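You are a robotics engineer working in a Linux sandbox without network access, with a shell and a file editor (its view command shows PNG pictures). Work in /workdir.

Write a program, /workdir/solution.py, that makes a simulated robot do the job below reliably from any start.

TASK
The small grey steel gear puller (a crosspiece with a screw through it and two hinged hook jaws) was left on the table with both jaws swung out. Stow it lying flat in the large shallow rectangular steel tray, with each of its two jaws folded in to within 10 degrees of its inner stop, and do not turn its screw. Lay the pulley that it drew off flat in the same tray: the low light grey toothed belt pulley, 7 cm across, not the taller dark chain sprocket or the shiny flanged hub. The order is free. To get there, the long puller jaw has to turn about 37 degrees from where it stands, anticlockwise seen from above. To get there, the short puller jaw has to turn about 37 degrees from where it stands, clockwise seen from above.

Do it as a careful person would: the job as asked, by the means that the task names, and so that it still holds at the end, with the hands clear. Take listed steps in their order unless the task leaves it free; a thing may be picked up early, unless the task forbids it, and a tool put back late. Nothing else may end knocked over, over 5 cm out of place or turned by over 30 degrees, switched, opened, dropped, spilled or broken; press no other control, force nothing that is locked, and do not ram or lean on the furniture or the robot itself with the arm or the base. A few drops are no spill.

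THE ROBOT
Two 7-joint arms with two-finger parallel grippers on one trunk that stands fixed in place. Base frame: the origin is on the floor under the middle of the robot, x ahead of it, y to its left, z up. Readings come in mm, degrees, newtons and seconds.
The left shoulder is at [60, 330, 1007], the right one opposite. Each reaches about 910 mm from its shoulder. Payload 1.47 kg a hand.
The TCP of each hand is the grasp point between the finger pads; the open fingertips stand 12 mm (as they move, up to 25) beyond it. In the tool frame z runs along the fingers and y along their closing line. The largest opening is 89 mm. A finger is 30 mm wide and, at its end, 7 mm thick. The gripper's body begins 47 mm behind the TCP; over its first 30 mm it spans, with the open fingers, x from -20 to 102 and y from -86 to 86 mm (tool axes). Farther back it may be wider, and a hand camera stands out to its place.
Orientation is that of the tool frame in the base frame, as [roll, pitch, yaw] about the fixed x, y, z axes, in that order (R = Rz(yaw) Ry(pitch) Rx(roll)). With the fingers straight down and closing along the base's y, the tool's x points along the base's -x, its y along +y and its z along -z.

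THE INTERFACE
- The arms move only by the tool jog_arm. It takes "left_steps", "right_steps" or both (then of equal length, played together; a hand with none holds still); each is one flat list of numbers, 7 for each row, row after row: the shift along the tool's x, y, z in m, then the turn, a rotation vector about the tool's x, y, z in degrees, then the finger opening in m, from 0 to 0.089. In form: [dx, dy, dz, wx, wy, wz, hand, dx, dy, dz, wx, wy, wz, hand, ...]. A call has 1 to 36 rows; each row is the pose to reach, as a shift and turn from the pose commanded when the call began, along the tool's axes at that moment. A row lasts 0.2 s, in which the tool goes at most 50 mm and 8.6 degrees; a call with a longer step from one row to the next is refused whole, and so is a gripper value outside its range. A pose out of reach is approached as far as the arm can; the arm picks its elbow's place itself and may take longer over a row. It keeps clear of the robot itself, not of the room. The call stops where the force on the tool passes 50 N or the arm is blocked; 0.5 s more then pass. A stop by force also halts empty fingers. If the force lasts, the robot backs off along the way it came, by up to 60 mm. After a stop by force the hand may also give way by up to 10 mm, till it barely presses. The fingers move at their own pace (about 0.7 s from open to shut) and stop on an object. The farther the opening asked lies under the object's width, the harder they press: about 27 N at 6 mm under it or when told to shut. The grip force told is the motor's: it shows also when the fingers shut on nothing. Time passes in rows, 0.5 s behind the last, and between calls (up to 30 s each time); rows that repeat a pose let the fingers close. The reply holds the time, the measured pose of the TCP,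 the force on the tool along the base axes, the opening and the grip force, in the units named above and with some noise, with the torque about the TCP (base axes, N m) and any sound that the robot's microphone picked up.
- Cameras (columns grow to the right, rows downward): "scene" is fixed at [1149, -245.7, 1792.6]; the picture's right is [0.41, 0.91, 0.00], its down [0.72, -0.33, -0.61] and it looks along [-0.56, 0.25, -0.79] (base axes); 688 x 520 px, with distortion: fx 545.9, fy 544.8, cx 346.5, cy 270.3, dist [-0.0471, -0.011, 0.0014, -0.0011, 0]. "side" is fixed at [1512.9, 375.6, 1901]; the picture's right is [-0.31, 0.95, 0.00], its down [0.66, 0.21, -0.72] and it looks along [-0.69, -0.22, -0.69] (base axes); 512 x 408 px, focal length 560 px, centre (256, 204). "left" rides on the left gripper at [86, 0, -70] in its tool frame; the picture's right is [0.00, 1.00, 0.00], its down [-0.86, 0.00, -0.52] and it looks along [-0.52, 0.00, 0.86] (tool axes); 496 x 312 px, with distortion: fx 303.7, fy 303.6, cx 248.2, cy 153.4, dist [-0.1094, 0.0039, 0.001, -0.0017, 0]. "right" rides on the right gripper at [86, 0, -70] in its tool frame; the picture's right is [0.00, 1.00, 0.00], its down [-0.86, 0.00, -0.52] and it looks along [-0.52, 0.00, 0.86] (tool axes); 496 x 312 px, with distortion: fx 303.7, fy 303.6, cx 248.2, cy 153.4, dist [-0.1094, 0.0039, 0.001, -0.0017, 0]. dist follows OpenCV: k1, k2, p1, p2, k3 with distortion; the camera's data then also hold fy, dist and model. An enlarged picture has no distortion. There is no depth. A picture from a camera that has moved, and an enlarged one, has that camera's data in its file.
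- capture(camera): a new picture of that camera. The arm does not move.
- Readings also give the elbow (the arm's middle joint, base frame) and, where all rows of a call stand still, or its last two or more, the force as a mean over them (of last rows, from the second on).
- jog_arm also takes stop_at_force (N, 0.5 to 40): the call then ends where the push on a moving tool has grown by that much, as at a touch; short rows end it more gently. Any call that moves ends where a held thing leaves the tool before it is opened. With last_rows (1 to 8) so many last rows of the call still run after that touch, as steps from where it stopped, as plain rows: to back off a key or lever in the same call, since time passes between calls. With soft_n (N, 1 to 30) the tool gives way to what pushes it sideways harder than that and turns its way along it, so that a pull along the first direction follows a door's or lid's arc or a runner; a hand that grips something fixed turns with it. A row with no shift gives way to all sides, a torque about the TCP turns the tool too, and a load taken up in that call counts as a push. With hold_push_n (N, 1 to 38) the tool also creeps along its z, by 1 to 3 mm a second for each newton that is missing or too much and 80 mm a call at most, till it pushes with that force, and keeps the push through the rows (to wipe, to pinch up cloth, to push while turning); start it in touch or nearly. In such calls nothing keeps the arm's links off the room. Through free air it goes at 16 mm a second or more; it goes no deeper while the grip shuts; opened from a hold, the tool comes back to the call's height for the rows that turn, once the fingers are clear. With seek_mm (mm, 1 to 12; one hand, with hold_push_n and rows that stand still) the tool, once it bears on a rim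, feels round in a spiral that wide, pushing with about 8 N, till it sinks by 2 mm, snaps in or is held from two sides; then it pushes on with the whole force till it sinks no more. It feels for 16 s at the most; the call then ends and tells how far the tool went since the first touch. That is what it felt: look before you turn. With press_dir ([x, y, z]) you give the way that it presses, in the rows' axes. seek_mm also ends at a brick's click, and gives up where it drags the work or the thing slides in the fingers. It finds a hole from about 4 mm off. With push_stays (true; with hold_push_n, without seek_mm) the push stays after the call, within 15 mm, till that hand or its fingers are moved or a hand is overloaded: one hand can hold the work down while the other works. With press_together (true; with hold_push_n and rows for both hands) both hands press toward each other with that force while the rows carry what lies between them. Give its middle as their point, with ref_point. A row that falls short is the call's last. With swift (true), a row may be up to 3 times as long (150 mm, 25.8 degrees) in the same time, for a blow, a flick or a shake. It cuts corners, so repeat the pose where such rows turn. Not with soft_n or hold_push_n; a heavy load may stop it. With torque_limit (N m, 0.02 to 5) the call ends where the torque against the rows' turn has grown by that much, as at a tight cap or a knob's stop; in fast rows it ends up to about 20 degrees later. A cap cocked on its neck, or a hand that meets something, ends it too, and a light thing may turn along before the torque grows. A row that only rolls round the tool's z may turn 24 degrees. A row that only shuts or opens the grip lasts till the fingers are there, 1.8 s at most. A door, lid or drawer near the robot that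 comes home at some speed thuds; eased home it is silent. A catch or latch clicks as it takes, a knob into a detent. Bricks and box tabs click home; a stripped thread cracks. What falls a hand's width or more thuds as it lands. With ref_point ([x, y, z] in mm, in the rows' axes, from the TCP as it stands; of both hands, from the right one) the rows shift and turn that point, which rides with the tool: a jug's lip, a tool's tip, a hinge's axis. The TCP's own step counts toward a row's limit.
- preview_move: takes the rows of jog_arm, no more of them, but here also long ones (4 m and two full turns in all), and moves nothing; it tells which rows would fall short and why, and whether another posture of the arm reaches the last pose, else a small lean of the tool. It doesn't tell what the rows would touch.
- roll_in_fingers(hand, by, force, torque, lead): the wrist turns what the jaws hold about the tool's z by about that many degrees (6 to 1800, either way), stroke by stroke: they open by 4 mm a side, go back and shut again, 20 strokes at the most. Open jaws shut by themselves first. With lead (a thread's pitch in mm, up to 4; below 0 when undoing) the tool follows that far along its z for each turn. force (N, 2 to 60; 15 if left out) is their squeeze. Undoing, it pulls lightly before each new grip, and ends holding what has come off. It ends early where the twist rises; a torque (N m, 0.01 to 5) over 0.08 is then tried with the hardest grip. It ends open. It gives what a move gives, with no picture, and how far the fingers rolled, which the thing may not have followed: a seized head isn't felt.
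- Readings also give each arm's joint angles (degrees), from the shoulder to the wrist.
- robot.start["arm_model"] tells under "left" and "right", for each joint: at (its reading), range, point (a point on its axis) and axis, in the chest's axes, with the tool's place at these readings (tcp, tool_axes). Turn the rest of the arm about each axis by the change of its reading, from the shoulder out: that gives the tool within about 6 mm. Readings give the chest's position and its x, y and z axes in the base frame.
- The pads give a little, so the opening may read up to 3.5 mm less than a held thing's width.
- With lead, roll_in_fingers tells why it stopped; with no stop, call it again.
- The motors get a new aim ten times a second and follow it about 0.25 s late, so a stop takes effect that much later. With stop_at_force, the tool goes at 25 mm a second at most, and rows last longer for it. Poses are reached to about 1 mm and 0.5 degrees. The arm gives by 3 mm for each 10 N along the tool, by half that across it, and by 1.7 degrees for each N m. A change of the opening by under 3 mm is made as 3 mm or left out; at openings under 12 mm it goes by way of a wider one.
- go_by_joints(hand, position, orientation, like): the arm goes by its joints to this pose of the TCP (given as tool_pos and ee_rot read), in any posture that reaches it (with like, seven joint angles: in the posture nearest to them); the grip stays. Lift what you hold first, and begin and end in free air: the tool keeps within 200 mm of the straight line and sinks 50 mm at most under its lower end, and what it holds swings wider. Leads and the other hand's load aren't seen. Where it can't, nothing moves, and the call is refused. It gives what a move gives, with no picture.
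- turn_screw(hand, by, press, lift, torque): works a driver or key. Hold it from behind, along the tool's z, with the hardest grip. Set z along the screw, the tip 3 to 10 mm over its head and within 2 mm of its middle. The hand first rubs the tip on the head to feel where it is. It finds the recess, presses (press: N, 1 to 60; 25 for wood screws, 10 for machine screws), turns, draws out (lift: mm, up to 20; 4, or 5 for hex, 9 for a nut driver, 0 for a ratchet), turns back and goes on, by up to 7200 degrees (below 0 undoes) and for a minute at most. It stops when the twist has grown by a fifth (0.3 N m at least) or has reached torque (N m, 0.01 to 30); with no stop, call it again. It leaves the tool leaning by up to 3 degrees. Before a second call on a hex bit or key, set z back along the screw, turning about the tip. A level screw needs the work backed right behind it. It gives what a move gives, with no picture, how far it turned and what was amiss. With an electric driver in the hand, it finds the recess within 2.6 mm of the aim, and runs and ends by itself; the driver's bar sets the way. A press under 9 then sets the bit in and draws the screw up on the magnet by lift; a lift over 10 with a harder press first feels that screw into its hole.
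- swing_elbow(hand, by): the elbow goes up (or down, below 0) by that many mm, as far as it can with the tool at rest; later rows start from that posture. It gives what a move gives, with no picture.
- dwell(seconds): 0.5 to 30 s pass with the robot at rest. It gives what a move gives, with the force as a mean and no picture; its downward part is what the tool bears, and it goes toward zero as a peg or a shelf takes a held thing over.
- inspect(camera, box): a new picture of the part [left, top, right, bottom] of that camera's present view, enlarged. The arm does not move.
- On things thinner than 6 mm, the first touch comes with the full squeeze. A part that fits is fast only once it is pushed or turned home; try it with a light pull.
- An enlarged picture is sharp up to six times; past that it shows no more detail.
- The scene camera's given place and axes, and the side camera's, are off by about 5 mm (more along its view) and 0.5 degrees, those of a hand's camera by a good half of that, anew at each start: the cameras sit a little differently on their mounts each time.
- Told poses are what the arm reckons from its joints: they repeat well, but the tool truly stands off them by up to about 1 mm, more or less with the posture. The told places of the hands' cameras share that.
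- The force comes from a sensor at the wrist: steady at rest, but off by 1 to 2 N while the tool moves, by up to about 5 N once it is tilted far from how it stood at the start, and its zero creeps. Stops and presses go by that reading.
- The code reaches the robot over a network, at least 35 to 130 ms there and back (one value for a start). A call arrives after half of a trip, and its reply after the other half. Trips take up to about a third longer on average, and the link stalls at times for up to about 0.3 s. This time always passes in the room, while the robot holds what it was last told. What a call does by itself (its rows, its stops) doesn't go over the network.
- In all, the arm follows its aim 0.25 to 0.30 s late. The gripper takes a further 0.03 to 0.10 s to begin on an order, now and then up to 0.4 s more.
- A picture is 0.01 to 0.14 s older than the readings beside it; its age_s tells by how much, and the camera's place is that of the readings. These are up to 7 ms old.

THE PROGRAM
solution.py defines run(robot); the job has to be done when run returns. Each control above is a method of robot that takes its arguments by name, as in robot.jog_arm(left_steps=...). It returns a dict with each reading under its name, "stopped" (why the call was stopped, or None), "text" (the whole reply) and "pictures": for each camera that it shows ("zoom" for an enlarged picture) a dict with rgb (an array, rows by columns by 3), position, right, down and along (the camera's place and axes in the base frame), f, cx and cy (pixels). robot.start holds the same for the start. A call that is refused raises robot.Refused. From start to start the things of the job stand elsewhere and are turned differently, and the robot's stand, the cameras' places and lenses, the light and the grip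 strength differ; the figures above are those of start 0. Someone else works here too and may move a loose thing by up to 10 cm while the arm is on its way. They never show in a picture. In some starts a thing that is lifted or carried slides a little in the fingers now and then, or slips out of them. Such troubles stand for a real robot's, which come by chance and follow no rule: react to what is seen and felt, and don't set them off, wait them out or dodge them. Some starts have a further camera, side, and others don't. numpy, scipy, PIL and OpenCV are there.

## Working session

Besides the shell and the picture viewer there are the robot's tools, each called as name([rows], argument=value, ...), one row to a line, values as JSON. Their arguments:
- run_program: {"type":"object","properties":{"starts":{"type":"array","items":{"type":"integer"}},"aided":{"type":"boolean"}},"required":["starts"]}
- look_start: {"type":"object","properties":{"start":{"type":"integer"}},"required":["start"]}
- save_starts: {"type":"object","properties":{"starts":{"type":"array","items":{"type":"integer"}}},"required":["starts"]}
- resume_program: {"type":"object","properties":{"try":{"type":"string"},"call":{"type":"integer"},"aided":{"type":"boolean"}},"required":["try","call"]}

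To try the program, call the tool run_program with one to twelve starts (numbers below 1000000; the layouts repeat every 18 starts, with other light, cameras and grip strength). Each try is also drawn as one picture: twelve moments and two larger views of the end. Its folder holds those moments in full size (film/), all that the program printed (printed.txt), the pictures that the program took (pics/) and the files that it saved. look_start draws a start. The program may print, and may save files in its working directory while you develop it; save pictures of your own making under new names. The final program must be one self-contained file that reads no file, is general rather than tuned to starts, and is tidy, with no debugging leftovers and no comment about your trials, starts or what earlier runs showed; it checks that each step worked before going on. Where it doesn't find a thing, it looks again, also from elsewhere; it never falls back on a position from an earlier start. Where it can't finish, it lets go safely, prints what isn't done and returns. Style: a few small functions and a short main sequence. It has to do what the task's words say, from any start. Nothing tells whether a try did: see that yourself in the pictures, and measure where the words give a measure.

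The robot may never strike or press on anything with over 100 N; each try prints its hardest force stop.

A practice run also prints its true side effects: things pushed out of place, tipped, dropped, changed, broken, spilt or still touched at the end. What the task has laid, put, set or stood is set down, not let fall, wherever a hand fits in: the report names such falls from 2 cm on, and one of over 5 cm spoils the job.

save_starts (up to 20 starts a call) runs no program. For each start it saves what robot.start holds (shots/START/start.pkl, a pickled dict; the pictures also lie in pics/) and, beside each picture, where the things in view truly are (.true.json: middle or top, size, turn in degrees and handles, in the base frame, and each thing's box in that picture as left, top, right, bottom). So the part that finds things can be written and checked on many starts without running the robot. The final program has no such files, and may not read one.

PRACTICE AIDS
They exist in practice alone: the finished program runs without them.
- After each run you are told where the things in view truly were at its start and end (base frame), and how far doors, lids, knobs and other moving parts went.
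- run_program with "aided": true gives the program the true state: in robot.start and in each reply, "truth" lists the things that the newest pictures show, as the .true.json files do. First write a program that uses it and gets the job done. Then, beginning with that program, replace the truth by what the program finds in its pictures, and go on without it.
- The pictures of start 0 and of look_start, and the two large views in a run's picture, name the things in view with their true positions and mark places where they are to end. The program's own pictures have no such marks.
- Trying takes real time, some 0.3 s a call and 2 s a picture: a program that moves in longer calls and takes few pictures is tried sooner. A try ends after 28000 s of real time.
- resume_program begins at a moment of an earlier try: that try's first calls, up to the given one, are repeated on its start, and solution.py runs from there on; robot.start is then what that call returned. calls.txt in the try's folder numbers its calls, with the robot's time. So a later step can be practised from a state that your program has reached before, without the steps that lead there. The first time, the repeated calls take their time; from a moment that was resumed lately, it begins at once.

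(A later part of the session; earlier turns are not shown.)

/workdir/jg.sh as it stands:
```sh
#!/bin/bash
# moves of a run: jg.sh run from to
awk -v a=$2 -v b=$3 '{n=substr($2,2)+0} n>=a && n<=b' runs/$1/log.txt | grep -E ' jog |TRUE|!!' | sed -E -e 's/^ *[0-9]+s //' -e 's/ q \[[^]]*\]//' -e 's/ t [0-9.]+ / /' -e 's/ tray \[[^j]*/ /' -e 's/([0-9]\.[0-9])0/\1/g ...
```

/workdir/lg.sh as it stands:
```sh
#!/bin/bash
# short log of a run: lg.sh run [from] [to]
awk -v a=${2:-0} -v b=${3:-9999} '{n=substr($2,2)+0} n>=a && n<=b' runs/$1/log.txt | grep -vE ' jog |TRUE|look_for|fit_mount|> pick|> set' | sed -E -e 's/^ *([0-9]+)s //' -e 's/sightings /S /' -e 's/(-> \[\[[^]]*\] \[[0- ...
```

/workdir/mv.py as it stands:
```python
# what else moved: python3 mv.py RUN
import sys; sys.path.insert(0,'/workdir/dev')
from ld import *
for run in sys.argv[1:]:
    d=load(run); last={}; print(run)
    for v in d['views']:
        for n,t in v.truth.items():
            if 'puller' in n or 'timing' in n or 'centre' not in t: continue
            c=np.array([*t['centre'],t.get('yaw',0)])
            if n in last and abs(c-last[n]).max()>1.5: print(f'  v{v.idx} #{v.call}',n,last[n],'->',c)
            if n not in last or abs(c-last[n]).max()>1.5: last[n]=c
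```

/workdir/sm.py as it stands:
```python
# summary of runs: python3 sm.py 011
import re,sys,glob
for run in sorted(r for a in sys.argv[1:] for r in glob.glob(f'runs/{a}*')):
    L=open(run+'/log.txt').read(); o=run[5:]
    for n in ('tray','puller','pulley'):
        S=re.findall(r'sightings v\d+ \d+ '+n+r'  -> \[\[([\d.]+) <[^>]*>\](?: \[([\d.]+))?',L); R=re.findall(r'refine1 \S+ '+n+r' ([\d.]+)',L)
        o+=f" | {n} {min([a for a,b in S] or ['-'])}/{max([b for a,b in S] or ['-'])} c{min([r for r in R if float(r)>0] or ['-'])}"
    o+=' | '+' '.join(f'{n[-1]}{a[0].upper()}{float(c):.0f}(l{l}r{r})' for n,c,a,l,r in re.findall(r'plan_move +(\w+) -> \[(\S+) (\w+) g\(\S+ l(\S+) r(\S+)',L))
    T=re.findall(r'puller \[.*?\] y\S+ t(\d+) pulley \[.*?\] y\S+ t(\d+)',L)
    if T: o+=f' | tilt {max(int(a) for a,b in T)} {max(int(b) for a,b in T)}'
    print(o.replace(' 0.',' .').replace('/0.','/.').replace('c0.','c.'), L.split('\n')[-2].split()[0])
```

run_program(starts=[54,55,56,58,60,61,63,64,65,66,70,57], aided=true)

```text
start 54: the program ran to its end; ended at 946 s after 508 calls; force stops 0; side effects: none; picture: runs/017_start54/film.png
truly, at the start (base frame, mm): two-jaw gear puller middle [667.0, 116.0, 871.0], turned -56.0 degrees; drip tray top [604.0, -337.0, 864.0], turned 122.0 degrees; long puller jaw middle [655.0, 69.0, 868.0], turned to 35.0 degrees (shut -4.0, open 45.0); short puller jaw middle [711.0, 103.0, 868.0], turned to 35.0 degrees (shut -4.0, open 45.0); toothed timing pulley middle [708.0, 446.0, 873.0], turned -104.0 degrees; split coupling cover middle [524.0, -40.0, 892.0], turned 0.0 degrees; pitted thin-wall tube middle [542.0, 304.0, 925.0], turned 0.0 degrees; black step pulley middle [528.0, 224.0, 888.0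], turned 0.0 degrees; dark v-belt sheave middle [648.0, -46.0, 872.0], turned 0.0 degrees; polished stepped shaft middle [673.0, 22.0, 873.0], turned 0.0 degrees; wide steel tube middle [630.0, 310.0, 924.0], turned 0.0 degrees; flanged chain sprocket middle [631.0, 223.0, 887.0], turned 0.0 degrees; stainless drip tray middle [604.0, -337.0, 870.0], turned 122.0 degrees; puller forcing screw middle [639.0, 157.0, 868.0], turned to 1440.0 degrees (shut 0.0, open 6912.0)
truly, at the end (base frame, mm): two-jaw gear puller middle [569.0, -347.0, 875.0], turned 5.0 degrees; drip tray top [604.0, -337.0, 864.0], turned 122.0 degrees; long puller jaw middle [600.0, -366.0, 872.0], turned to -4.0 degrees (shut -4.0, open 45.0); short puller jaw middle [597.0, -330.0, 872.0], turned to -4.0 degrees (shut -4.0, open 45.0); toothed timing pulley middle [689.0, -319.0, 877.0], turned 132.0 degrees; pitted thin-wall tube middle [542.0, 304.0, 925.0], turned 0.0 degrees; puller forcing screw middle [520.0, -352.0, 872.0], turned to 1440.1 degrees (shut 0.0, open 6912.0); black step pulley middle [528.0, 224.0, 888.0], turned 0.0 degrees; wide steel tube middle [630.0, 310.0, 924.0], turned 0.0 degrees; stainless drip tray middle [604.0, -337.0, 870.0], turned 122.0 degrees; flanged chain sprocket middle [631.0, 223.0, 887.0], turned 0.0 degrees; split coupling cover middle [524.0, -40.0, 892.0], turned 0.0 degrees; seamed steel pipe middle [712.0, 303.0, 925.0], turned 0.0 degrees
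truly, parts that move: long puller jaw turns from -4 (shut) to 45 (open) degrees: 35 at the start, -4 to 44.8 on the way, -4 at the end; short puller jaw turns from -4 (shut) to 45 (open) degrees: 35 at the start, -4 to 44.9 on the way, -4 at the end; puller forcing screw turns from 0 (shut) to 6912 (open) degrees: 1440 at the start, 1440 to 1440.1 on the way, 1440.1 at the end; bearing inner ring turns from 0 (shut) to 360 (open) degrees: 0 at the start, 0 to 0 on the way, 0 at the end; black valve button slides from 0 (shut) to 4 (open) mm: -0 at the start, -0 to -0 on the way, -0 at the end; puller screw point slides from 0 (shut) to 24 (open) mm: 5 at the start, 5 to 5 on the way, 5 at the end
#139 Setback: the puller slipped out of the fingers
#258 Setback: the puller slipped out of the fingers

start 55: the program ran to its end; ended at 507 s after 226 calls; force stops 0; side effects: none; picture: runs/017_start55/film.png
truly, at the start (base frame, mm): two-jaw gear puller middle [681.0, 61.0, 871.0], turned -65.0 degrees; drip tray top [653.0, -355.0, 864.0], turned -45.0 degrees; long puller jaw middle [662.0, 17.0, 868.0], turned to 35.0 degrees (shut -4.0, open 45.0); short puller jaw middle [723.0, 40.0, 868.0], turned to 35.0 degrees (shut -4.0, open 45.0); toothed timing pulley middle [645.0, 355.0, 873.0], turned 160.0 degrees; pitted thin-wall tube middle [542.0, 254.0, 925.0], turned 0.0 degrees; black step pulley middle [528.0, 174.0, 888.0], turned 0.0 degrees; split coupling cover middle [524.0, -90.0, 892.0], turned 0.0 degrees; wide steel tube middle [630.0, 260.0, 924.0], turned 0.0 degrees; flanged chain sprocket middle [631.0, 173.0, 887.0], turned 0.0 degrees; seamed steel pipe middle [712.0, 253.0, 925.0], turned 0.0 degrees; puller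 forcing screw middle [661.0, 105.0, 868.0], turned to 1440.0 degrees (shut 0.0, open 6912.0); dark v-belt sheave middle [648.0, -96.0, 872.0], turned 0.0 degrees; polished stepped shaft middle [673.0, -28.0, 873.0], turned 0.0 degrees; narrow rusty pipe middle [788.0, 255.0, 925.0], turned 0.0 degrees
truly, at the end (base frame, mm): two-jaw gear puller middle [622.0, -359.0, 875.0], turned 21.0 degrees; drip tray top [653.0, -355.0, 864.0], turned -45.0 degrees; long puller jaw middle [657.0, -369.0, 872.0], turned to -4.0 degrees (shut -4.0, open 45.0); short puller jaw middle [644.0, -335.0, 872.0], turned to -4.0 degrees (shut -4.0, open 45.0); toothed timing pulley middle [738.0, -325.0, 877.0], turned -9.0 degrees; pitted thin-wall tube middle [542.0, 254.0, 925.0], turned 0.0 degrees; black step pulley middle [528.0, 174.0, 888.0], turned 0.0 degrees; puller forcing screw middle [576.0, -377.0, 872.0], turned to 1440.0 degrees (shut 0.0, open 6912.0); wide steel tube middle [630.0, 260.0, 924.0], turned 0.0 degrees; split coupling cover middle [524.0, -90.0, 892.0], turned 0.0 degrees; flanged chain sprocket middle [631.0, 173.0, 887.0], turned 0.0 degrees; stainless drip tray middle [653.0, -355.0, 870.0], turned -45.0 degrees; seamed steel pipe middle [712.0, 253.0, 925.0], turned 0.0 degrees
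truly, parts that move: long puller jaw turns from -4 (shut) to 45 (open) degrees: 35 at the start, -4 to 35.1 on the way, -4 at the end; short puller jaw turns from -4 (shut) to 45 (open) degrees: 35 at the start, -4 to 35 on the way, -4 at the end; puller forcing screw turns from 0 (shut) to 6912 (open) degrees: 1440 at the start, 1440 to 1440 on the way, 1440 at the end; bearing inner ring turns from 0 (shut) to 360 (open) degrees: 0 at the start, 0 to 0 on the way, 0 at the end; black valve button slides from 0 (shut) to 4 (open) mm: -0 at the start, -0 to -0 on the way, -0 at the end; puller screw point slides from 0 (shut) to 24 (open) mm: 5 at the start, 5 to 5 on the way, 5 at the end

start 56: the program ran to its end; ended at 658 s after 353 calls; force stops 0; side effects: none; picture: runs/017_start56/film.png
truly, at the start (base frame, mm): two-jaw gear puller middle [667.0, 116.0, 871.0], turned -56.0 degrees; drip tray top [650.0, -323.0, 864.0], turned 109.0 degrees; long puller jaw middle [655.0, 69.0, 868.0], turned to 35.0 degrees (shut -4.0, open 45.0); short puller jaw middle [711.0, 103.0, 868.0], turned to 35.0 degrees (shut -4.0, open 45.0); toothed timing pulley middle [800.0, 427.0, 873.0], turned 87.0 degrees; split coupling cover middle [524.0, -40.0, 892.0], turned 0.0 degrees; pitted thin-wall tube middle [542.0, 304.0, 925.0], turned 0.0 degrees; black step pulley middle [528.0, 224.0, 888.0], turned 0.0 degrees; dark v-belt sheave middle [648.0, -46.0, 872.0], turned 0.0 degrees; wide steel tube middle [630.0, 310.0, 924.0], turned 0.0 degrees; flanged chain sprocket middle [631.0, 223.0, 887.0], turned 0.0 degrees; polished stepped shaft middle [673.0, 22.0, 873.0], turned 0.0 degrees; puller forcing screw middle [639.0, 157.0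, 868.0], turned to 1440.0 degrees (shut 0.0, open 6912.0); stainless drip tray middle [650.0, -323.0, 870.0], turned 109.0 degrees
truly, at the end (base frame, mm): two-jaw gear puller middle [628.0, -319.0, 875.0], turned 12.0 degrees; drip tray top [650.0, -323.0, 864.0], turned 109.0 degrees; long puller jaw middle [661.0, -334.0, 872.0], turned to -4.0 degrees (shut -4.0, open 45.0); short puller jaw middle [654.0, -298.0, 872.0], turned to -3.8 degrees (shut -4.0, open 45.0); toothed timing pulley middle [741.0, -312.0, 877.0], turned 4.0 degrees; pitted thin-wall tube middle [542.0, 304.0, 925.0], turned 0.0 degrees; black step pulley middle [528.0, 224.0, 888.0], turned 0.0 degrees; puller forcing screw middle [580.0, -329.0, 872.0], turned to 1440.0 degrees (shut 0.0, open 6912.0); wide steel tube middle [630.0, 310.0, 924.0], turned 0.0 degrees; flanged chain sprocket middle [631.0, 223.0, 887.0], turned 0.0 degrees; stainless drip tray middle [650.0, -323.0, 870.0], turned 109.0 degrees; split coupling cover middle [524.0, -40.0, 892.0], turned 0.0 degrees; seamed steel pipe middle [712.0, 303.0, 925.0], turned 0.0 degrees
truly, parts that move: long puller jaw turns from -4 (shut) to 45 (open) degrees: 35 at the start, -4 to 35 on the way, -4 at the end; short puller jaw turns from -4 (shut) to 45 (open) degrees: 35 at the start, -3.8 to 35.1 on the way, -3.8 at the end; puller forcing screw turns from 0 (shut) to 6912 (open) degrees: 1440 at the start, 1440 to 1440 on the way, 1440 at the end; bearing inner ring turns from 0 (shut) to 360 (open) degrees: 0 at the start, 0 to 0 on the way, 0 at the end; black valve button slides from 0 (shut) to 4 (open) mm: -0 at the start, -0 to -0 on the way, -0 at the end; puller screw point slides from 0 (shut) to 24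 (open) mm: 5 at the start, 5 to 5 on the way, 5 at the end
#180 Setback: the pulley is no longer where it was

start 58: the program ran to its end; ended at 1072 s after 597 calls; force stops 0; side effects: none; picture: runs/017_start58/film.png
truly, at the start (base frame, mm): two-jaw gear puller middle [667.0, 116.0, 871.0], turned -56.0 degrees; drip tray top [674.0, -273.0, 864.0], turned 92.0 degrees; long puller jaw middle [655.0, 69.0, 868.0], turned to 35.0 degrees (shut -4.0, open 45.0); short puller jaw middle [711.0, 103.0, 868.0], turned to 35.0 degrees (shut -4.0, open 45.0); toothed timing pulley middle [758.0, 392.0, 873.0], turned -66.0 degrees; pitted thin-wall tube middle [542.0, 304.0, 925.0], turned 0.0 degrees; black step pulley middle [528.0, 224.0, 888.0], turned 0.0 degrees; split coupling cover middle [524.0, -40.0, 892.0], turned 0.0 degrees; wide steel tube middle [630.0, 310.0, 924.0], turned 0.0 degrees; flanged chain sprocket middle [631.0, 223.0, 887.0], turned 0.0 degrees; puller forcing screw middle [639.0, 157.0, 868.0], turned to 1440.0 degrees (shut 0.0, open 6912.0); dark v-belt sheave middle [648.0, -46.0, 872.0], turned 0.0 degrees; seamed steel pipe middle [712.0, 303.0, 925.0], turned 0.0 degrees; polished stepped shaft middle [673.0, 22.0, 873.0], turned 0.0 degrees; stainless drip tray middle [674.0, -273.0, 870.0], turned 92.0 degrees; narrow rusty pipe middle [788.0, 305.0, 925.0], turned 0.0 degrees
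truly, at the end (base frame, mm): two-jaw gear puller middle [639.0, -273.0, 875.0], turned -165.0 degrees; drip tray top [674.0, -273.0, 864.0], turned 92.0 degrees; long puller jaw middle [605.0, -260.0, 872.0], turned to -4.0 degrees (shut -4.0, open 45.0); short puller jaw middle [614.0, -295.0, 872.0], turned to -4.0 degrees (shut -4.0, open 45.0); toothed timing pulley middle [754.0, -312.0, 877.0], turned 48.0 degrees; pitted thin-wall tube middle [542.0, 304.0, 925.0], turned 0.0 degrees; black step pulley middle [528.0, 224.0, 888.0], turned 0.0 degrees; wide steel tube middle [630.0, 310.0, 924.0], turned 0.0 degrees; flanged chain sprocket middle [631.0, 223.0, 887.0], turned 0.0 degrees; split coupling cover middle [524.0, -40.0, 892.0], turned 0.0 degrees; seamed steel pipe middle [712.0, 303.0, 925.0], turned 0.0 degrees; stainless drip tray middle [674.0, -273.0, 870.0], turned 92.0 degrees
truly, parts that move: long puller jaw turns from -4 (shut) to 45 (open) degrees: 35 at the start, -4 to 40.7 on the way, -4 at the end; short puller jaw turns from -4 (shut) to 45 (open) degrees: 35 at the start, -4 to 44.6 on the way, -4 at the end; puller forcing screw turns from 0 (shut) to 6912 (open) degrees: 1440 at the start, 1440 to 1440.2 on the way, 1440.2 at the end; bearing inner ring turns from 0 (shut) to 360 (open) degrees: 0 at the start, 0 to 0 on the way, 0 at the end; black valve button slides from 0 (shut) to 4 (open) mm: -0 at the start, -0 to -0 on the way, -0 at the end; puller screw point slides from 0 (shut) to 24 (open) mm: 5 at the start, 5 to 5 on the way, 5 at the end
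#110 Setback: the puller slipped out of the fingers
#215 Setback: the puller slipped out of the fingers
#438 Setback: the pulley is no longer where it was

start 60: the program ran to its end; ended at 506 s after 235 calls; force stops 0; side effects: none; picture: runs/017_start60/film.png
truly, at the start (base frame, mm): two-jaw gear puller middle [667.0, 166.0, 871.0], turned -56.0 degrees; drip tray top [593.0, -292.0, 864.0], turned -86.0 degrees; long puller jaw middle [655.0, 119.0, 868.0], turned to 35.0 degrees (shut -4.0, open 45.0); short puller jaw middle [711.0, 153.0, 868.0], turned to 35.0 degrees (shut -4.0, open 45.0); toothed timing pulley middle [642.0, 451.0, 873.0], turned -27.0 degrees; split coupling cover middle [524.0, 10.0, 892.0], turned 0.0 degrees; black step pulley middle [528.0, 274.0, 888.0], turned 0.0 degrees; pitted thin-wall tube middle [542.0, 354.0, 925.0], turned 0.0 degrees; flanged chain sprocket middle [631.0, 273.0, 887.0], turned 0.0 degrees; dark v-belt sheave middle [648.0, 4.0, 872.0], turned 0.0 degrees; wide steel tube middle [630.0, 360.0, 924.0], turned 0.0 degrees; puller forcing screw middle [639.0, 207.0, 868.0], turned to 1440.0 degrees (shut 0.0, open 6912.0); stainless drip tray middle [593.0, -292.0, 870.0], turned -86.0 degrees; polished stepped shaft middle [673.0, 72.0, 873.0], turned 0.0 degrees
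truly, at the end (base frame, mm): two-jaw gear puller middle [557.0, -305.0, 875.0], turned 31.0 degrees; drip tray top [593.0, -292.0, 864.0], turned -86.0 degrees; long puller jaw middle [594.0, -309.0, 872.0], turned to -4.0 degrees (shut -4.0, open 45.0); short puller jaw middle [575.0, -278.0, 872.0], turned to -4.0 degrees (shut -4.0, open 45.0); toothed timing pulley middle [670.0, -256.0, 877.0], turned 179.0 degrees; pitted thin-wall tube middle [542.0, 354.0, 925.0], turned 0.0 degrees; puller forcing screw middle [515.0, -331.0, 872.0], turned to 1440.0 degrees (shut 0.0, open 6912.0); black step pulley middle [528.0, 274.0, 888.0], turned 0.0 degrees; wide steel tube middle [630.0, 360.0, 924.0], turned 0.0 degrees; stainless drip tray middle [593.0, -292.0, 870.0], turned -86.0 degrees; flanged chain sprocket middle [631.0, 273.0, 887.0], turned 0.0 degrees; seamed steel pipe middle [712.0, 353.0, 925.0], turned 0.0 degrees
truly, parts that move: long puller jaw turns from -4 (shut) to 45 (open) degrees: 35 at the start, -4 to 35 on the way, -4 at the end; short puller jaw turns from -4 (shut) to 45 (open) degrees: 35 at the start, -4 to 35 on the way, -4 at the end; puller forcing screw turns from 0 (shut) to 6912 (open) degrees: 1440 at the start, 1440 to 1440 on the way, 1440 at the end; bearing inner ring turns from 0 (shut) to 360 (open) degrees: 0 at the start, 0 to 0 on the way, 0 at the end; black valve button slides from 0 (shut) to 4 (open) mm: -0 at the start, -0 to -0 on the way, -0 at the end; puller screw point slides from 0 (shut) to 24 (open) mm: 5 at the start, 5 to 5 on the way, 5 at the end

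start 61: the program ran to its end; ended at 415 s after 213 calls; force stops 0; side effects: none; picture: runs/017_start61/film.png
truly, at the start (base frame, mm): two-jaw gear puller middle [452.0, 537.0, 871.0], turned 18.0 degrees; drip tray top [801.0, 279.0, 864.0], turned 53.0 degrees; long puller jaw middle [493.0, 512.0, 868.0], turned to 35.0 degrees (shut -4.0, open 45.0); short puller jaw middle [476.0, 576.0, 868.0], turned to 35.0 degrees (shut -4.0, open 45.0); toothed timing pulley middle [371.0, 441.0, 873.0], turned -31.0 degrees; puller forcing screw middle [405.0, 521.0, 868.0], turned to 1440.0 degrees (shut 0.0, open 6912.0); polished stepped shaft middle [531.0, 492.0, 873.0], turned 45.0 degrees; flanged chain sprocket middle [359.0, 604.0, 887.0], turned 45.0 degrees; split coupling cover middle [469.0, 342.0, 892.0], turned 45.0 degrees; black step pulley middle [285.0, 532.0, 888.0], turned 45.0 degrees; dark v-belt sheave middle [561.0, 426.0, 872.0], turned 45.0 degrees; pitted thin-wall tube middle [239.0, 598.0, 925.0], turned 45.0 degrees; wide steel tube middle [297.0, 664.0, 924.0], turned 45.0 degrees; seamed steel pipe middle [360.0, 718.0, 925.0], turned 45.0 degrees; bearing inner ring middle [647.0, 536.0, 892.0], turned to 0.0 degrees (shut 0.0, open 360.0); black pillow block bearing middle [646.0, 537.0, 893.0], turned 45.0 degrees
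truly, at the end (base frame, mm): two-jaw gear puller middle [764.0, 282.0, 875.0], turned 141.0 degrees; drip tray top [801.0, 279.0, 864.0], turned 53.0 degrees; long puller jaw middle [755.0, 317.0, 872.0], turned to -4.0 degrees (shut -4.0, open 45.0); short puller jaw middle [732.0, 289.0, 872.0], turned to -3.2 degrees (shut -4.0, open 45.0); toothed timing pulley middle [889.0, 263.0, 877.0], turned 106.0 degrees; split coupling cover middle [469.0, 342.0, 892.0], turned 45.0 degrees; black step pulley middle [285.0, 532.0, 888.0], turned 45.0 degrees; pitted thin-wall tube middle [239.0, 598.0, 925.0], turned 45.0 degrees; dark v-belt sheave middle [561.0, 426.0, 872.0], turned 45.0 degrees; polished stepped shaft middle [531.0, 492.0, 873.0], turned 45.0 degrees; flanged chain sprocket middle [359.0, 604.0, 887.0], turned 45.0 degrees; wide steel tube middle [297.0, 664.0, 924.0], turned 45.0 degrees
truly, parts that move: long puller jaw turns from -4 (shut) to 45 (open) degrees: 35 at the start, -4 to 35 on the way, -4 at the end; short puller jaw turns from -4 (shut) to 45 (open) degrees: 35 at the start, -3.2 to 35 on the way, -3.2 at the end; puller forcing screw turns from 0 (shut) to 6912 (open) degrees: 1440 at the start, 1440 to 1440 on the way, 1440 at the end; bearing inner ring turns from 0 (shut) to 360 (open) degrees: 0 at the start, 0 to 0 on the way, 0 at the end; black valve button slides from 0 (shut) to 4 (open) mm: -0 at the start, -0 to -0 on the way, -0 at the end; puller screw point slides from 0 (shut) to 24 (open) mm: 5 at the start, 5 to 5 on the way, 5 at the end

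start 63: the program ran to its end; ended at 718 s after 366 calls; force stops 0; side effects: none; picture: runs/017_start63/film.png
truly, at the start (base frame, mm): two-jaw gear puller middle [667.0, 166.0, 871.0], turned -56.0 degrees; drip tray top [656.0, -269.0, 864.0], turned 41.0 degrees; long puller jaw middle [655.0, 119.0, 868.0], turned to 35.0 degrees (shut -4.0, open 45.0); short puller jaw middle [711.0, 153.0, 868.0], turned to 35.0 degrees (shut -4.0, open 45.0); toothed timing pulley middle [706.0, 482.0, 873.0], turned 53.0 degrees; pitted thin-wall tube middle [542.0, 354.0, 925.0], turned 0.0 degrees; split coupling cover middle [524.0, 10.0, 892.0], turned 0.0 degrees; black step pulley middle [528.0, 274.0, 888.0], turned 0.0 degrees; wide steel tube middle [630.0, 360.0, 924.0], turned 0.0 degrees; flanged chain sprocket middle [631.0, 273.0, 887.0], turned 0.0 degrees; dark v-belt sheave middle [648.0, 4.0, 872.0], turned 0.0 degrees; puller forcing screw middle [639.0, 207.0, 868.0], turned to 1440.0 degrees (shut 0.0, open 6912.0); stainless drip tray middle [656.0, -269.0, 870.0], turned 41.0 degrees; seamed steel pipe middle [712.0, 353.0, 925.0], turned 0.0 degrees; polished stepped shaft middle [673.0, 72.0, 873.0], turned 0.0 degrees
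truly, at the end (base frame, mm): two-jaw gear puller middle [628.0, -250.0, 875.0], turned -19.0 degrees; drip tray top [656.0, -269.0, 864.0], turned 41.0 degrees; long puller jaw middle [649.0, -281.0, 872.0], turned to -4.0 degrees (shut -4.0, open 45.0); short puller jaw middle [661.0, -247.0, 872.0], turned to -4.0 degrees (shut -4.0, open 45.0); toothed timing pulley middle [732.0, -309.0, 877.0], turned 76.0 degrees; pitted thin-wall tube middle [542.0, 354.0, 925.0], turned 0.0 degrees; black step pulley middle [528.0, 274.0, 888.0], turned 0.0 degrees; wide steel tube middle [630.0, 360.0, 924.0], turned 0.0 degrees; puller forcing screw middle [582.0, -234.0, 872.0], turned to 1440.0 degrees (shut 0.0, open 6912.0); flanged chain sprocket middle [631.0, 273.0, 887.0], turned 0.0 degrees; stainless drip tray middle [656.0, -269.0, 870.0], turned 41.0 degrees; seamed steel pipe middle [712.0, 353.0, 925.0], turned 0.0 degrees
truly, parts that move: long puller jaw turns from -4 (shut) to 45 (open) degrees: 35 at the start, -4 to 35.1 on the way, -4 at the end; short puller jaw turns from -4 (shut) to 45 (open) degrees: 35 at the start, -4 to 35 on the way, -4 at the end; puller forcing screw turns from 0 (shut) to 6912 (open) degrees: 1440 at the start, 1440 to 1440 on the way, 1440 at the end; bearing inner ring turns from 0 (shut) to 360 (open) degrees: 0 at the start, 0 to 0 on the way, 0 at the end; black valve button slides from 0 (shut) to 4 (open) mm: -0 at the start, -0 to -0 on the way, -0 at the end; puller screw point slides from 0 (shut) to 24 (open) mm: 5 at the start, 5 to 5 on the way, 5 at the end
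#208 Setback: the pulley slipped out of the fingers

start 64: the program ran to its end; ended at 636 s after 326 calls; force stops 0; side effects: none; picture: runs/017_start64/film.png
truly, at the start (base frame, mm): two-jaw gear puller middle [667.0, 166.0, 871.0], turned -56.0 degrees; drip tray top [717.0, -272.0, 864.0], turned 172.0 degrees; long puller jaw middle [655.0, 119.0, 868.0], turned to 35.0 degrees (shut -4.0, open 45.0); short puller jaw middle [711.0, 153.0, 868.0], turned to 35.0 degrees (shut -4.0, open 45.0); toothed timing pulley middle [554.0, 163.0, 873.0], turned 159.0 degrees; split coupling cover middle [524.0, 10.0, 892.0], turned 0.0 degrees; black step pulley middle [528.0, 274.0, 888.0], turned 0.0 degrees; pitted thin-wall tube middle [542.0, 354.0, 925.0], turned 0.0 degrees; dark v-belt sheave middle [648.0, 4.0, 872.0], turned 0.0 degrees; flanged chain sprocket middle [631.0, 273.0, 887.0], turned 0.0 degrees; polished stepped shaft middle [673.0, 72.0, 873.0], turned 0.0 degrees; wide steel tube middle [630.0, 360.0, 924.0], turned 0.0 degrees; puller forcing screw middle [639.0, 207.0, 868.0], turned to 1440.0 degrees (shut 0.0, open 6912.0); seamed steel pipe middle [712.0, 353.0, 925.0], turned 0.0 degrees; stainless drip tray middle [717.0, -272.0, 870.0], turned 172.0 degrees; bearing inner ring middle [787.0, 21.0, 892.0], turned to 0.0 degrees (shut 0.0, open 360.0)
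truly, at the end (base frame, mm): two-jaw gear puller middle [723.0, -302.0, 875.0], turned -99.0 degrees; drip tray top [717.0, -272.0, 864.0], turned 172.0 degrees; long puller jaw middle [697.0, -328.0, 872.0], turned to -3.6 degrees (shut -4.0, open 45.0); short puller jaw middle [733.0, -334.0, 872.0], turned to -3.7 degrees (shut -4.0, open 45.0); toothed timing pulley middle [689.0, -188.0, 877.0], turned 34.0 degrees; pitted thin-wall tube middle [542.0, 354.0, 925.0], turned 0.0 degrees; black step pulley middle [528.0, 274.0, 888.0], turned 0.0 degrees; wide steel tube middle [630.0, 360.0, 924.0], turned 0.0 degrees; flanged chain sprocket middle [631.0, 273.0, 887.0], turned 0.0 degrees; seamed steel pipe middle [712.0, 353.0, 925.0], turned 0.0 degrees
truly, parts that move: long puller jaw turns from -4 (shut) to 45 (open) degrees: 35 at the start, -4 to 35.1 on the way, -3.6 at the end; short puller jaw turns from -4 (shut) to 45 (open) degrees: 35 at the start, -3.7 to 35 on the way, -3.7 at the end; puller forcing screw turns from 0 (shut) to 6912 (open) degrees: 1440 at the start, 1440 to 1440 on the way, 1440 at the end; bearing inner ring turns from 0 (shut) to 360 (open) degrees: 0 at the start, 0 to 0 on the way, 0 at the end; black valve button slides from 0 (shut) to 4 (open) mm: -0 at the start, -0 to -0 on the way, -0 at the end
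#184 Setback: the pulley met something on its way down

start 65: the program ran to its end; ended at 442 s after 214 calls; force stops 0; side effects: none; picture: runs/017_start65/film.png
truly, at the start (base frame, mm): two-jaw gear puller middle [717.0, 166.0, 871.0], turned -56.0 degrees; drip tray top [726.0, -245.0, 864.0], turned 23.0 degrees; long puller jaw middle [705.0, 119.0, 868.0], turned to 35.0 degrees (shut -4.0, open 45.0); short puller jaw middle [761.0, 153.0, 868.0], turned to 35.0 degrees (shut -4.0, open 45.0); toothed timing pulley middle [613.0, 159.0, 873.0], turned 138.0 degrees; pitted thin-wall tube middle [592.0, 354.0, 925.0], turned 0.0 degrees; black step pulley middle [578.0, 274.0, 888.0], turned 0.0 degrees; split coupling cover middle [574.0, 10.0, 892.0], turned 0.0 degrees; wide steel tube middle [680.0, 360.0, 924.0], turned 0.0 degrees; flanged chain sprocket middle [681.0, 273.0, 887.0], turned 0.0 degrees; puller forcing screw middle [689.0, 207.0, 868.0], turned to 1440.0 degrees (shut 0.0, open 6912.0); seamed steel pipe middle [762.0, 353.0, 925.0], turned 0.0 degrees; dark v-belt sheave middle [698.0, 4.0, 872.0], turned 0.0 degrees
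truly, at the end (base frame, mm): two-jaw gear puller middle [715.0, -217.0, 875.0], turned 130.0 degrees; drip tray top [726.0, -245.0, 864.0], turned 24.0 degrees; long puller jaw middle [713.0, -180.0, 872.0], turned to -4.0 degrees (shut -4.0, open 45.0); short puller jaw middle [685.0, -203.0, 872.0], turned to -4.0 degrees (shut -4.0, open 45.0); toothed timing pulley middle [720.0, -323.0, 877.0], turned 130.0 degrees; pitted thin-wall tube middle [592.0, 354.0, 925.0], turned 0.0 degrees; black step pulley middle [578.0, 274.0, 888.0], turned 0.0 degrees; wide steel tube middle [680.0, 360.0, 924.0], turned 0.0 degrees; flanged chain sprocket middle [681.0, 273.0, 887.0], turned 0.0 degrees
truly, parts that move: long puller jaw turns from -4 (shut) to 45 (open) degrees: 35 at the start, -4 to 35 on the way, -4 at the end; short puller jaw turns from -4 (shut) to 45 (open) degrees: 35 at the start, -4 to 35 on the way, -4 at the end; puller forcing screw turns from 0 (shut) to 6912 (open) degrees: 1440 at the start, 1440 to 1440 on the way, 1440 at the end; bearing inner ring turns from 0 (shut) to 360 (open) degrees: 0 at the start, 0 to 0 on the way, 0 at the end; puller screw point slides from 0 (shut) to 24 (open) mm: 5 at the start, 5 to 5 on the way, 5 at the end

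start 66: the program ran to its end; ended at 602 s after 306 calls; force stops 0; side effects: none; picture: runs/017_start66/film.png
truly, at the start (base frame, mm): two-jaw gear puller middle [667.0, 66.0, 871.0], turned -56.0 degrees; drip tray top [778.0, -400.0, 864.0], turned -2.0 degrees; long puller jaw middle [655.0, 19.0, 868.0], turned to 35.0 degrees (shut -4.0, open 45.0); short puller jaw middle [711.0, 53.0, 868.0], turned to 35.0 degrees (shut -4.0, open 45.0); toothed timing pulley middle [713.0, 178.0, 873.0], turned 0.0 degrees; pitted thin-wall tube middle [542.0, 254.0, 925.0], turned 0.0 degrees; split coupling cover middle [524.0, -90.0, 892.0], turned 0.0 degrees; black step pulley middle [528.0, 174.0, 888.0], turned 0.0 degrees; wide steel tube middle [630.0, 260.0, 924.0], turned 0.0 degrees; flanged chain sprocket middle [631.0, 173.0, 887.0], turned 0.0 degrees; puller forcing screw middle [639.0, 107.0, 868.0], turned to 1440.0 degrees (shut 0.0, open 6912.0); dark v-belt sheave middle [648.0, -96.0, 872.0], turned 0.0 degrees; seamed steel pipe middle [712.0, 253.0, 925.0], turned 0.0 degrees; polished stepped shaft middle [673.0, -28.0, 873.0], turned 0.0 degrees
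truly, at the end (base frame, mm): two-jaw gear puller middle [791.0, -358.0, 875.0], turned -129.0 degrees; drip tray top [778.0, -400.0, 864.0], turned -2.0 degrees; long puller jaw middle [756.0, -367.0, 872.0], turned to -4.0 degrees (shut -4.0, open 45.0); short puller jaw middle [784.0, -390.0, 872.0], turned to -4.0 degrees (shut -4.0, open 45.0); toothed timing pulley middle [734.0, -480.0, 877.0], turned -129.0 degrees; pitted thin-wall tube middle [542.0, 254.0, 925.0], turned 0.0 degrees; black step pulley middle [528.0, 174.0, 888.0], turned 0.0 degrees; wide steel tube middle [630.0, 260.0, 924.0], turned 0.0 degrees; split coupling cover middle [524.0, -90.0, 892.0], turned 0.0 degrees; flanged chain sprocket middle [631.0, 173.0, 887.0], turned 0.0 degrees; seamed steel pipe middle [712.0, 253.0, 925.0], turned 0.0 degrees
truly, parts that move: long puller jaw turns from -4 (shut) to 45 (open) degrees: 35 at the start, -4 to 35 on the way, -4 at the end; short puller jaw turns from -4 (shut) to 45 (open) degrees: 35 at the start, -4 to 35 on the way, -4 at the end; puller forcing screw turns from 0 (shut) to 6912 (open) degrees: 1440 at the start, 1440 to 1440 on the way, 1440 at the end; bearing inner ring turns from 0 (shut) to 360 (open) degrees: 0 at the start, 0 to 0 on the way, 0 at the end; black valve button slides from 0 (shut) to 4 (open) mm: -0 at the start, -0 to -0 on the way, -0 at the end
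#170 Setback: the pulley is no longer where it was

start 70: the program ran to its end; ended at 517 s after 245 calls; force stops 0; side effects: none; picture: runs/017_start70/film.png
truly, at the start (base frame, mm): two-jaw gear puller middle [717.0, 168.0, 871.0], turned -40.0 degrees; drip tray top [560.0, -269.0, 864.0], turned -78.0 degrees; long puller jaw middle [718.0, 119.0, 868.0], turned to 35.0 degrees (shut -4.0, open 45.0); short puller jaw middle [764.0, 167.0, 868.0], turned to 35.0 degrees (shut -4.0, open 45.0); toothed timing pulley middle [583.0, 460.0, 873.0], turned -160.0 degrees; split coupling cover middle [524.0, 10.0, 892.0], turned 0.0 degrees; pitted thin-wall tube middle [542.0, 354.0, 925.0], turned 0.0 degrees; black step pulley middle [528.0, 274.0, 888.0], turned 0.0 degrees; stainless drip tray middle [560.0, -269.0, 870.0], turned -78.0 degrees; wide steel tube middle [630.0, 360.0, 924.0], turned 0.0 degrees; flanged chain sprocket middle [631.0, 273.0, 887.0], turned 0.0 degrees; dark v-belt sheave middle [648.0, 4.0, 872.0], turned 0.0 degrees; seamed steel pipe middle [712.0, 353.0, 925.0], turned 0.0 degrees; puller forcing screw middle [680.0, 199.0, 868.0], turned to 1440.0 degrees (shut 0.0, open 6912.0); polished stepped shaft middle [673.0, 72.0, 873.0], turned 0.0 degrees
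truly, at the end (base frame, mm): two-jaw gear puller middle [532.0, -284.0, 875.0], turned 41.0 degrees; drip tray top [560.0, -269.0, 864.0], turned -78.0 degrees; long puller jaw middle [569.0, -281.0, 872.0], turned to -3.6 degrees (shut -4.0, open 45.0); short puller jaw middle [545.0, -253.0, 872.0], turned to -3.2 degrees (shut -4.0, open 45.0); toothed timing pulley middle [630.0, -213.0, 877.0], turned 55.0 degrees; pitted thin-wall tube middle [542.0, 354.0, 925.0], turned 0.0 degrees; puller forcing screw middle [495.0, -317.0, 872.0], turned to 1440.0 degrees (shut 0.0, open 6912.0); black step pulley middle [528.0, 274.0, 888.0], turned 0.0 degrees; wide steel tube middle [630.0, 360.0, 924.0], turned 0.0 degrees; stainless drip tray middle [560.0, -269.0, 870.0], turned -78.0 degrees; flanged chain sprocket middle [631.0, 273.0, 887.0], turned 0.0 degrees; seamed steel pipe middle [712.0, 353.0, 925.0], turned 0.0 degrees
truly, parts that move: long puller jaw turns from -4 (shut) to 45 (open) degrees: 35 at the start, -4 to 35.1 on the way, -3.6 at the end; short puller jaw turns from -4 (shut) to 45 (open) degrees: 35 at the start, -3.2 to 35 on the way, -3.2 at the end; puller forcing screw turns from 0 (shut) to 6912 (open) degrees: 1440 at the start, 1440 to 1440 on the way, 1440 at the end; bearing inner ring turns from 0 (shut) to 360 (open) degrees: 0 at the start, 0 to 0 on the way, 0 at the end; black valve button slides from 0 (shut) to 4 (open) mm: -0 at the start, -0 to -0 on the way, -0 at the end; puller screw point slides from 0 (shut) to 24 (open) mm: 5 at the start, 5 to 5 on the way, 5 at the end

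start 57: the program ran to its end; ended at 454 s after 226 calls; force stops 0; side effects: none; picture: runs/017_start57/film.png
truly, at the start (base frame, mm): two-jaw gear puller middle [595.0, 110.0, 871.0], turned -58.0 degrees; drip tray top [585.0, -291.0, 864.0], turned -64.0 degrees; long puller jaw middle [581.0, 64.0, 868.0], turned to 34.8 degrees (shut -4.0, open 45.0); short puller jaw middle [639.0, 95.0, 868.0], turned to 35.0 degrees (shut -4.0, open 45.0); toothed timing pulley middle [577.0, 395.0, 873.0], turned -172.0 degrees; split coupling cover middle [524.0, -40.0, 892.0], turned 0.0 degrees; pitted thin-wall tube middle [542.0, 304.0, 925.0], turned 0.0 degrees; black step pulley middle [528.0, 224.0, 888.0], turned 0.0 degrees; puller forcing screw middle [569.0, 152.0, 868.0], turned to 1440.0 degrees (shut 0.0, open 6912.0); stainless drip tray middle [585.0, -291.0, 870.0], turned -64.0 degrees; wide steel tube middle [630.0, 310.0, 924.0], turned 0.0 degrees; dark v-belt sheave middle [648.0, -46.0, 872.0], turned 0.0 degrees; flanged chain sprocket middle [631.0, 223.0, 887.0], turned 0.0 degrees; polished stepped shaft middle [673.0, 22.0, 873.0], turned 0.0 degrees; seamed steel pipe middle [712.0, 303.0, 925.0], turned 0.0 degrees
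truly, at the end (base frame, mm): two-jaw gear puller middle [559.0, -304.0, 875.0], turned -150.0 degrees; drip tray top [585.0, -291.0, 864.0], turned -63.0 degrees; long puller jaw middle [523.0, -300.0, 872.0], turned to -4.0 degrees (shut -4.0, open 45.0); short puller jaw middle [541.0, -332.0, 872.0], turned to -4.0 degrees (shut -4.0, open 45.0); toothed timing pulley middle [680.0, -276.0, 877.0], turned -28.0 degrees; pitted thin-wall tube middle [542.0, 304.0, 925.0], turned 0.0 degrees; black step pulley middle [528.0, 224.0, 888.0], turned 0.0 degrees; wide steel tube middle [630.0, 310.0, 924.0], turned 0.0 degrees; stainless drip tray middle [585.0, -291.0, 870.0], turned -63.0 degrees; puller forcing screw middle [602.0, -279.0, 872.0], turned to 1440.0 degrees (shut 0.0, open 6912.0); flanged chain sprocket middle [631.0, 223.0, 887.0], turned 0.0 degrees; split coupling cover middle [524.0, -40.0, 892.0], turned 0.0 degrees; seamed steel pipe middle [712.0, 303.0, 925.0], turned 0.0 degrees
truly, parts that move: long puller jaw turns from -4 (shut) to 45 (open) degrees: 34.8 at the start, -4 to 34.8 on the way, -4 at the end; short puller jaw turns from -4 (shut) to 45 (open) degrees: 35 at the start, -4 to 35 on the way, -4 at the end; puller forcing screw turns from 0 (shut) to 6912 (open) degrees: 1440 at the start, 1440 to 1440 on the way, 1440 at the end; bearing inner ring turns from 0 (shut) to 360 (open) degrees: 0 at the start, 0 to 0 on the way, 0 at the end; black valve button slides from 0 (shut) to 4 (open) mm: -0 at the start, -0 to -0 on the way, -0 at the end
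```

```bash
cd /workdir; python3 sm.py 017; python3 mv.py $(ls runs | grep ^017); ./lg.sh 017_start64 155 190; ./jg.sh 017_start64 168 190 | cut -c1-210
```

```text
017_start54 | tray .83/.51 c.87 | puller .70/.53 c.56 | pulley .71/.36 c.85 | rL28(l0r0) rR16(l0r0) rR17(l0r0) rR18(l0r0) yL30(l0r0) yR19(l0r0) | tilt 1 1 1770s
017_start55 | tray .81/.50 c.87 | puller .77/.56 c.80 | pulley .70/.39 c.85 | rL29(l0r0) rR16(l0r0) yL34(l-10r0) yR20(l0r0) | tilt 2 0 1275s
017_start56 | tray .80/.55 c.87 | puller .72/.51 c.85 | pulley .72/.35 c.01 | rL28(l0r0) rR16(l0r0) yL45(l22r0) yL52(l38r0) yR25(l0r0) | tilt 0 2 1442s
017_start57 | tray .86/.54 c.94 | puller .79/.55 c.56 | pulley .66/.36 c.82 | rR19(l0r0) yL40(l0r0) yR26(l0r0) | tilt 5 1 1159s
017_start58 | tray .81/.86 c.83 | puller .67/.60 c.35 | pulley .69/.34 c.03 | rL28(l0r0) rR30(l0r10) rR31(l0r-10) yL36(l0r0) yR20(l8r0) yR22(l0r0) | tilt 1 9 1806s
017_start60 | tray .70/.50 c.71 | puller .73/.55 c.81 | pulley .69/.38 c.83 | rL28(l0r0) rR16(l0r0) yL32(l-10r0) yR17(l0r0) | tilt 0 1 1311s
017_start61 | tray .73/.51 c.77 | puller .83/.49 c.65 | pulley .70/.32 c.70 | rL21(l-10r0) yL30(l38r0) | tilt 0 0 1124s
017_start63 | tray .83/.75 c.94 | puller .73/.52 c.82 | pulley .35/.38 c.81 | rL28(l0r0) rR17(l0r0) yL33(l0r0) yR20(l0r0) yR21(l8r0) | tilt 1 180 1544s
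017_start64 | tray .79/.51 c.94 | puller .75/.47 c.52 | pulley .67/.39 c.86 | rL49(l0r0) rR30(l20r5) yR23(l8r0) yR26(l15r0) | tilt 3 1 1380s
017_start65 | tray .74/.46 c.83 | puller .71/.57 c.67 | pulley .64/.30 c.84 | rL53(l0r0) rR21(l0r0) yR21(l15r0) | tilt 1 1 1138s
017_start66 | tray .75/.62 c.55 | puller .75/.49 c.62 | pulley .68/.35 c.07 | rR32(l10r-10) yL63(l15r0) yR20(l8r0) yR20(l0r0) | tilt 1 0 1349s
017_start70 | tray .80/.71 c.59 | puller .78/.56 c.85 | pulley .66/.30 c.82 | rL28(l0r0) rR16(l0r0) yL32(l0r0) yR20(l0r0) | tilt 0 0 1251s
017_start54
017_start55
017_start56
017_start57
017_start58
017_start60
017_start61
017_start63
017_start64
017_start65
017_start66
017_start70
#155 refine1 v45 puller 0.88 (-0.6,-1.2) -0.48
#169 S v47 2 puller -> 0.96 <(723,-302) y-99 b3.7 t(1,-3)> 0.38
#169 measure_jaws -> -4.00 -2.50
#169 plan_move pulley -> 22 right g(0 l8 r0 h23) 80 (687,-186) -50 True
#169 way_out -> (0.0,0.0) 0.00
#172 refine1 v48 pulley 0.86 (0.3,-0.5) 0.00
#174 refine1 v49 pulley 0.88 (0.2,-0.7) 0.00
#176 refine1 v50 pulley 0.95 (0.5,-0.7) 0.00
#182 refine1 v51 tray 0.96 (-2.8,1.4) 0.39
#184 !! Setback: the pulley met something on its way down
#189 > survey
#168 jog r 4 [662 -261 1055] [179 -31 6.3] w 88 0.1 F [-1.0 0.1 -1.4]
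#170 jog r 14 [552 161 1057] [177 -11 80] w 88 0.0 F [-0.4 -0.5 -0.3]
#171 jog r 4 [553 162 973] [-179 -8.4 80] w 88 0.1 F [-0.1 -0.6 0.1]
#173 jog r 15 7 [553 162 912] [179 -8.0 80] w 82 0.1 F [0.0 -0.4 -0.2]
#175 jog r 8 7 [554 162 883] [179 -8.0 79] w 82 0.1 F [-0.2 -0.3 -0.4]
#177 jog r 4 [554 162 883] [179 -8.0 79] w 72 0.1 F [-0.2 -0.3 -0.3]
#178 jog r 4 [554 162 883] [179 -8.0 79] w 70 27 F [-1.4 -0.6 0.4]
#179 jog r 2 [553 162 896] [179 -7.9 80] w 70 18 F [1.6 0.1 0.7]
#179 TRUE puller [723, -302, 875] y-99 t0 pulley [554, 163, 873] y160 t0 jaws/screw [-3.6, -3.7, 1440]
#180 jog r 3 [553 161 918] [-179 -8.0 79] w 70 28 F [-0.1 -0.5 -4.6]
#180 TRUE puller [723, -302, 875] y-99 t0 pulley [554, 163, 895] y160 t1 jaws/screw [-3.6, -3.7, 1440]
#181 jog r 22 [686 -186 941] [-179 -8.1 -49] w 70 27 F [-0.2 0.0 -4.6]
#181 TRUE puller [723, -302, 875] y-99 t0 pulley [687, -187, 917] y33 t0 jaws/screw [-3.6, -3.7, 1440]
#182 TRUE puller [723, -302, 875] y-99 t0 pulley [687, -187, 916] y33 t0 jaws/screw [-3.6, -3.7, 1440]
#183 jog r 17 6 [687 -186 901] [-179 -8.1 -49] w 70 27 F [-0.2 0.3 -3.1] ODD ["stopped in row 12 (right hand): touch
#183 TRUE puller [723, -302, 875] y-99 t0 pulley [688, -187, 877] y33 t0 jaws/screw [-3.6, -3.7, 1440]
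#184 jog r 8 10 [687 -186 901] [-179 -8.1 -49] w 70 28 F [-0.3 0.0 -2.8] ODD ["stopped in row 4 (right hand): touch
#184 !! Setback: the pulley met something on its way down
#185 jog r 3 [687 -186 940] [179 -8.1 -50] w 70 28 F [0.0 0.0 -4.3]
#185 TRUE puller [723, -302, 875] y-99 t0 pulley [688, -186, 915] y32 t1 jaws/screw [-3.6, -3.7, 1440]
#186 jog r 23 [554 162 920] [179 -8.1 79] w 70 27 F [-0.3 -0.7 -4.4]
#186 TRUE puller [723, -302, 875] y-99 t0 pulley [554, 163, 896] y162 t0 jaws/screw [-3.6, -3.7, 1440]
#187 jog r 13 6 [554 162 897] [-179 -8.0 80] w 70 27 F [0.0 -0.9 -2.4] ODD ["stopped in row 8 (right hand): touch
#187 TRUE puller [723, -302, 875] y-99 t0 pulley [554, 162, 873] y163 t0 jaws/screw [-3.6, -3.7, 1440]
#188 jog r 4 [553 162 897] [-179 -8.0 80] w 84 0.1 F [-0.1 -0.4 -0.2]
#189 jog r 3 [553 162 948] [-180 -8.0 80] w 84 0.1 F [-0.5 -0.5 -0.2]
#190 jog r 8 [553 161 1142] [171 -18 81] w 84 0.0 F [-0.6 -0.3 -0.6]
```

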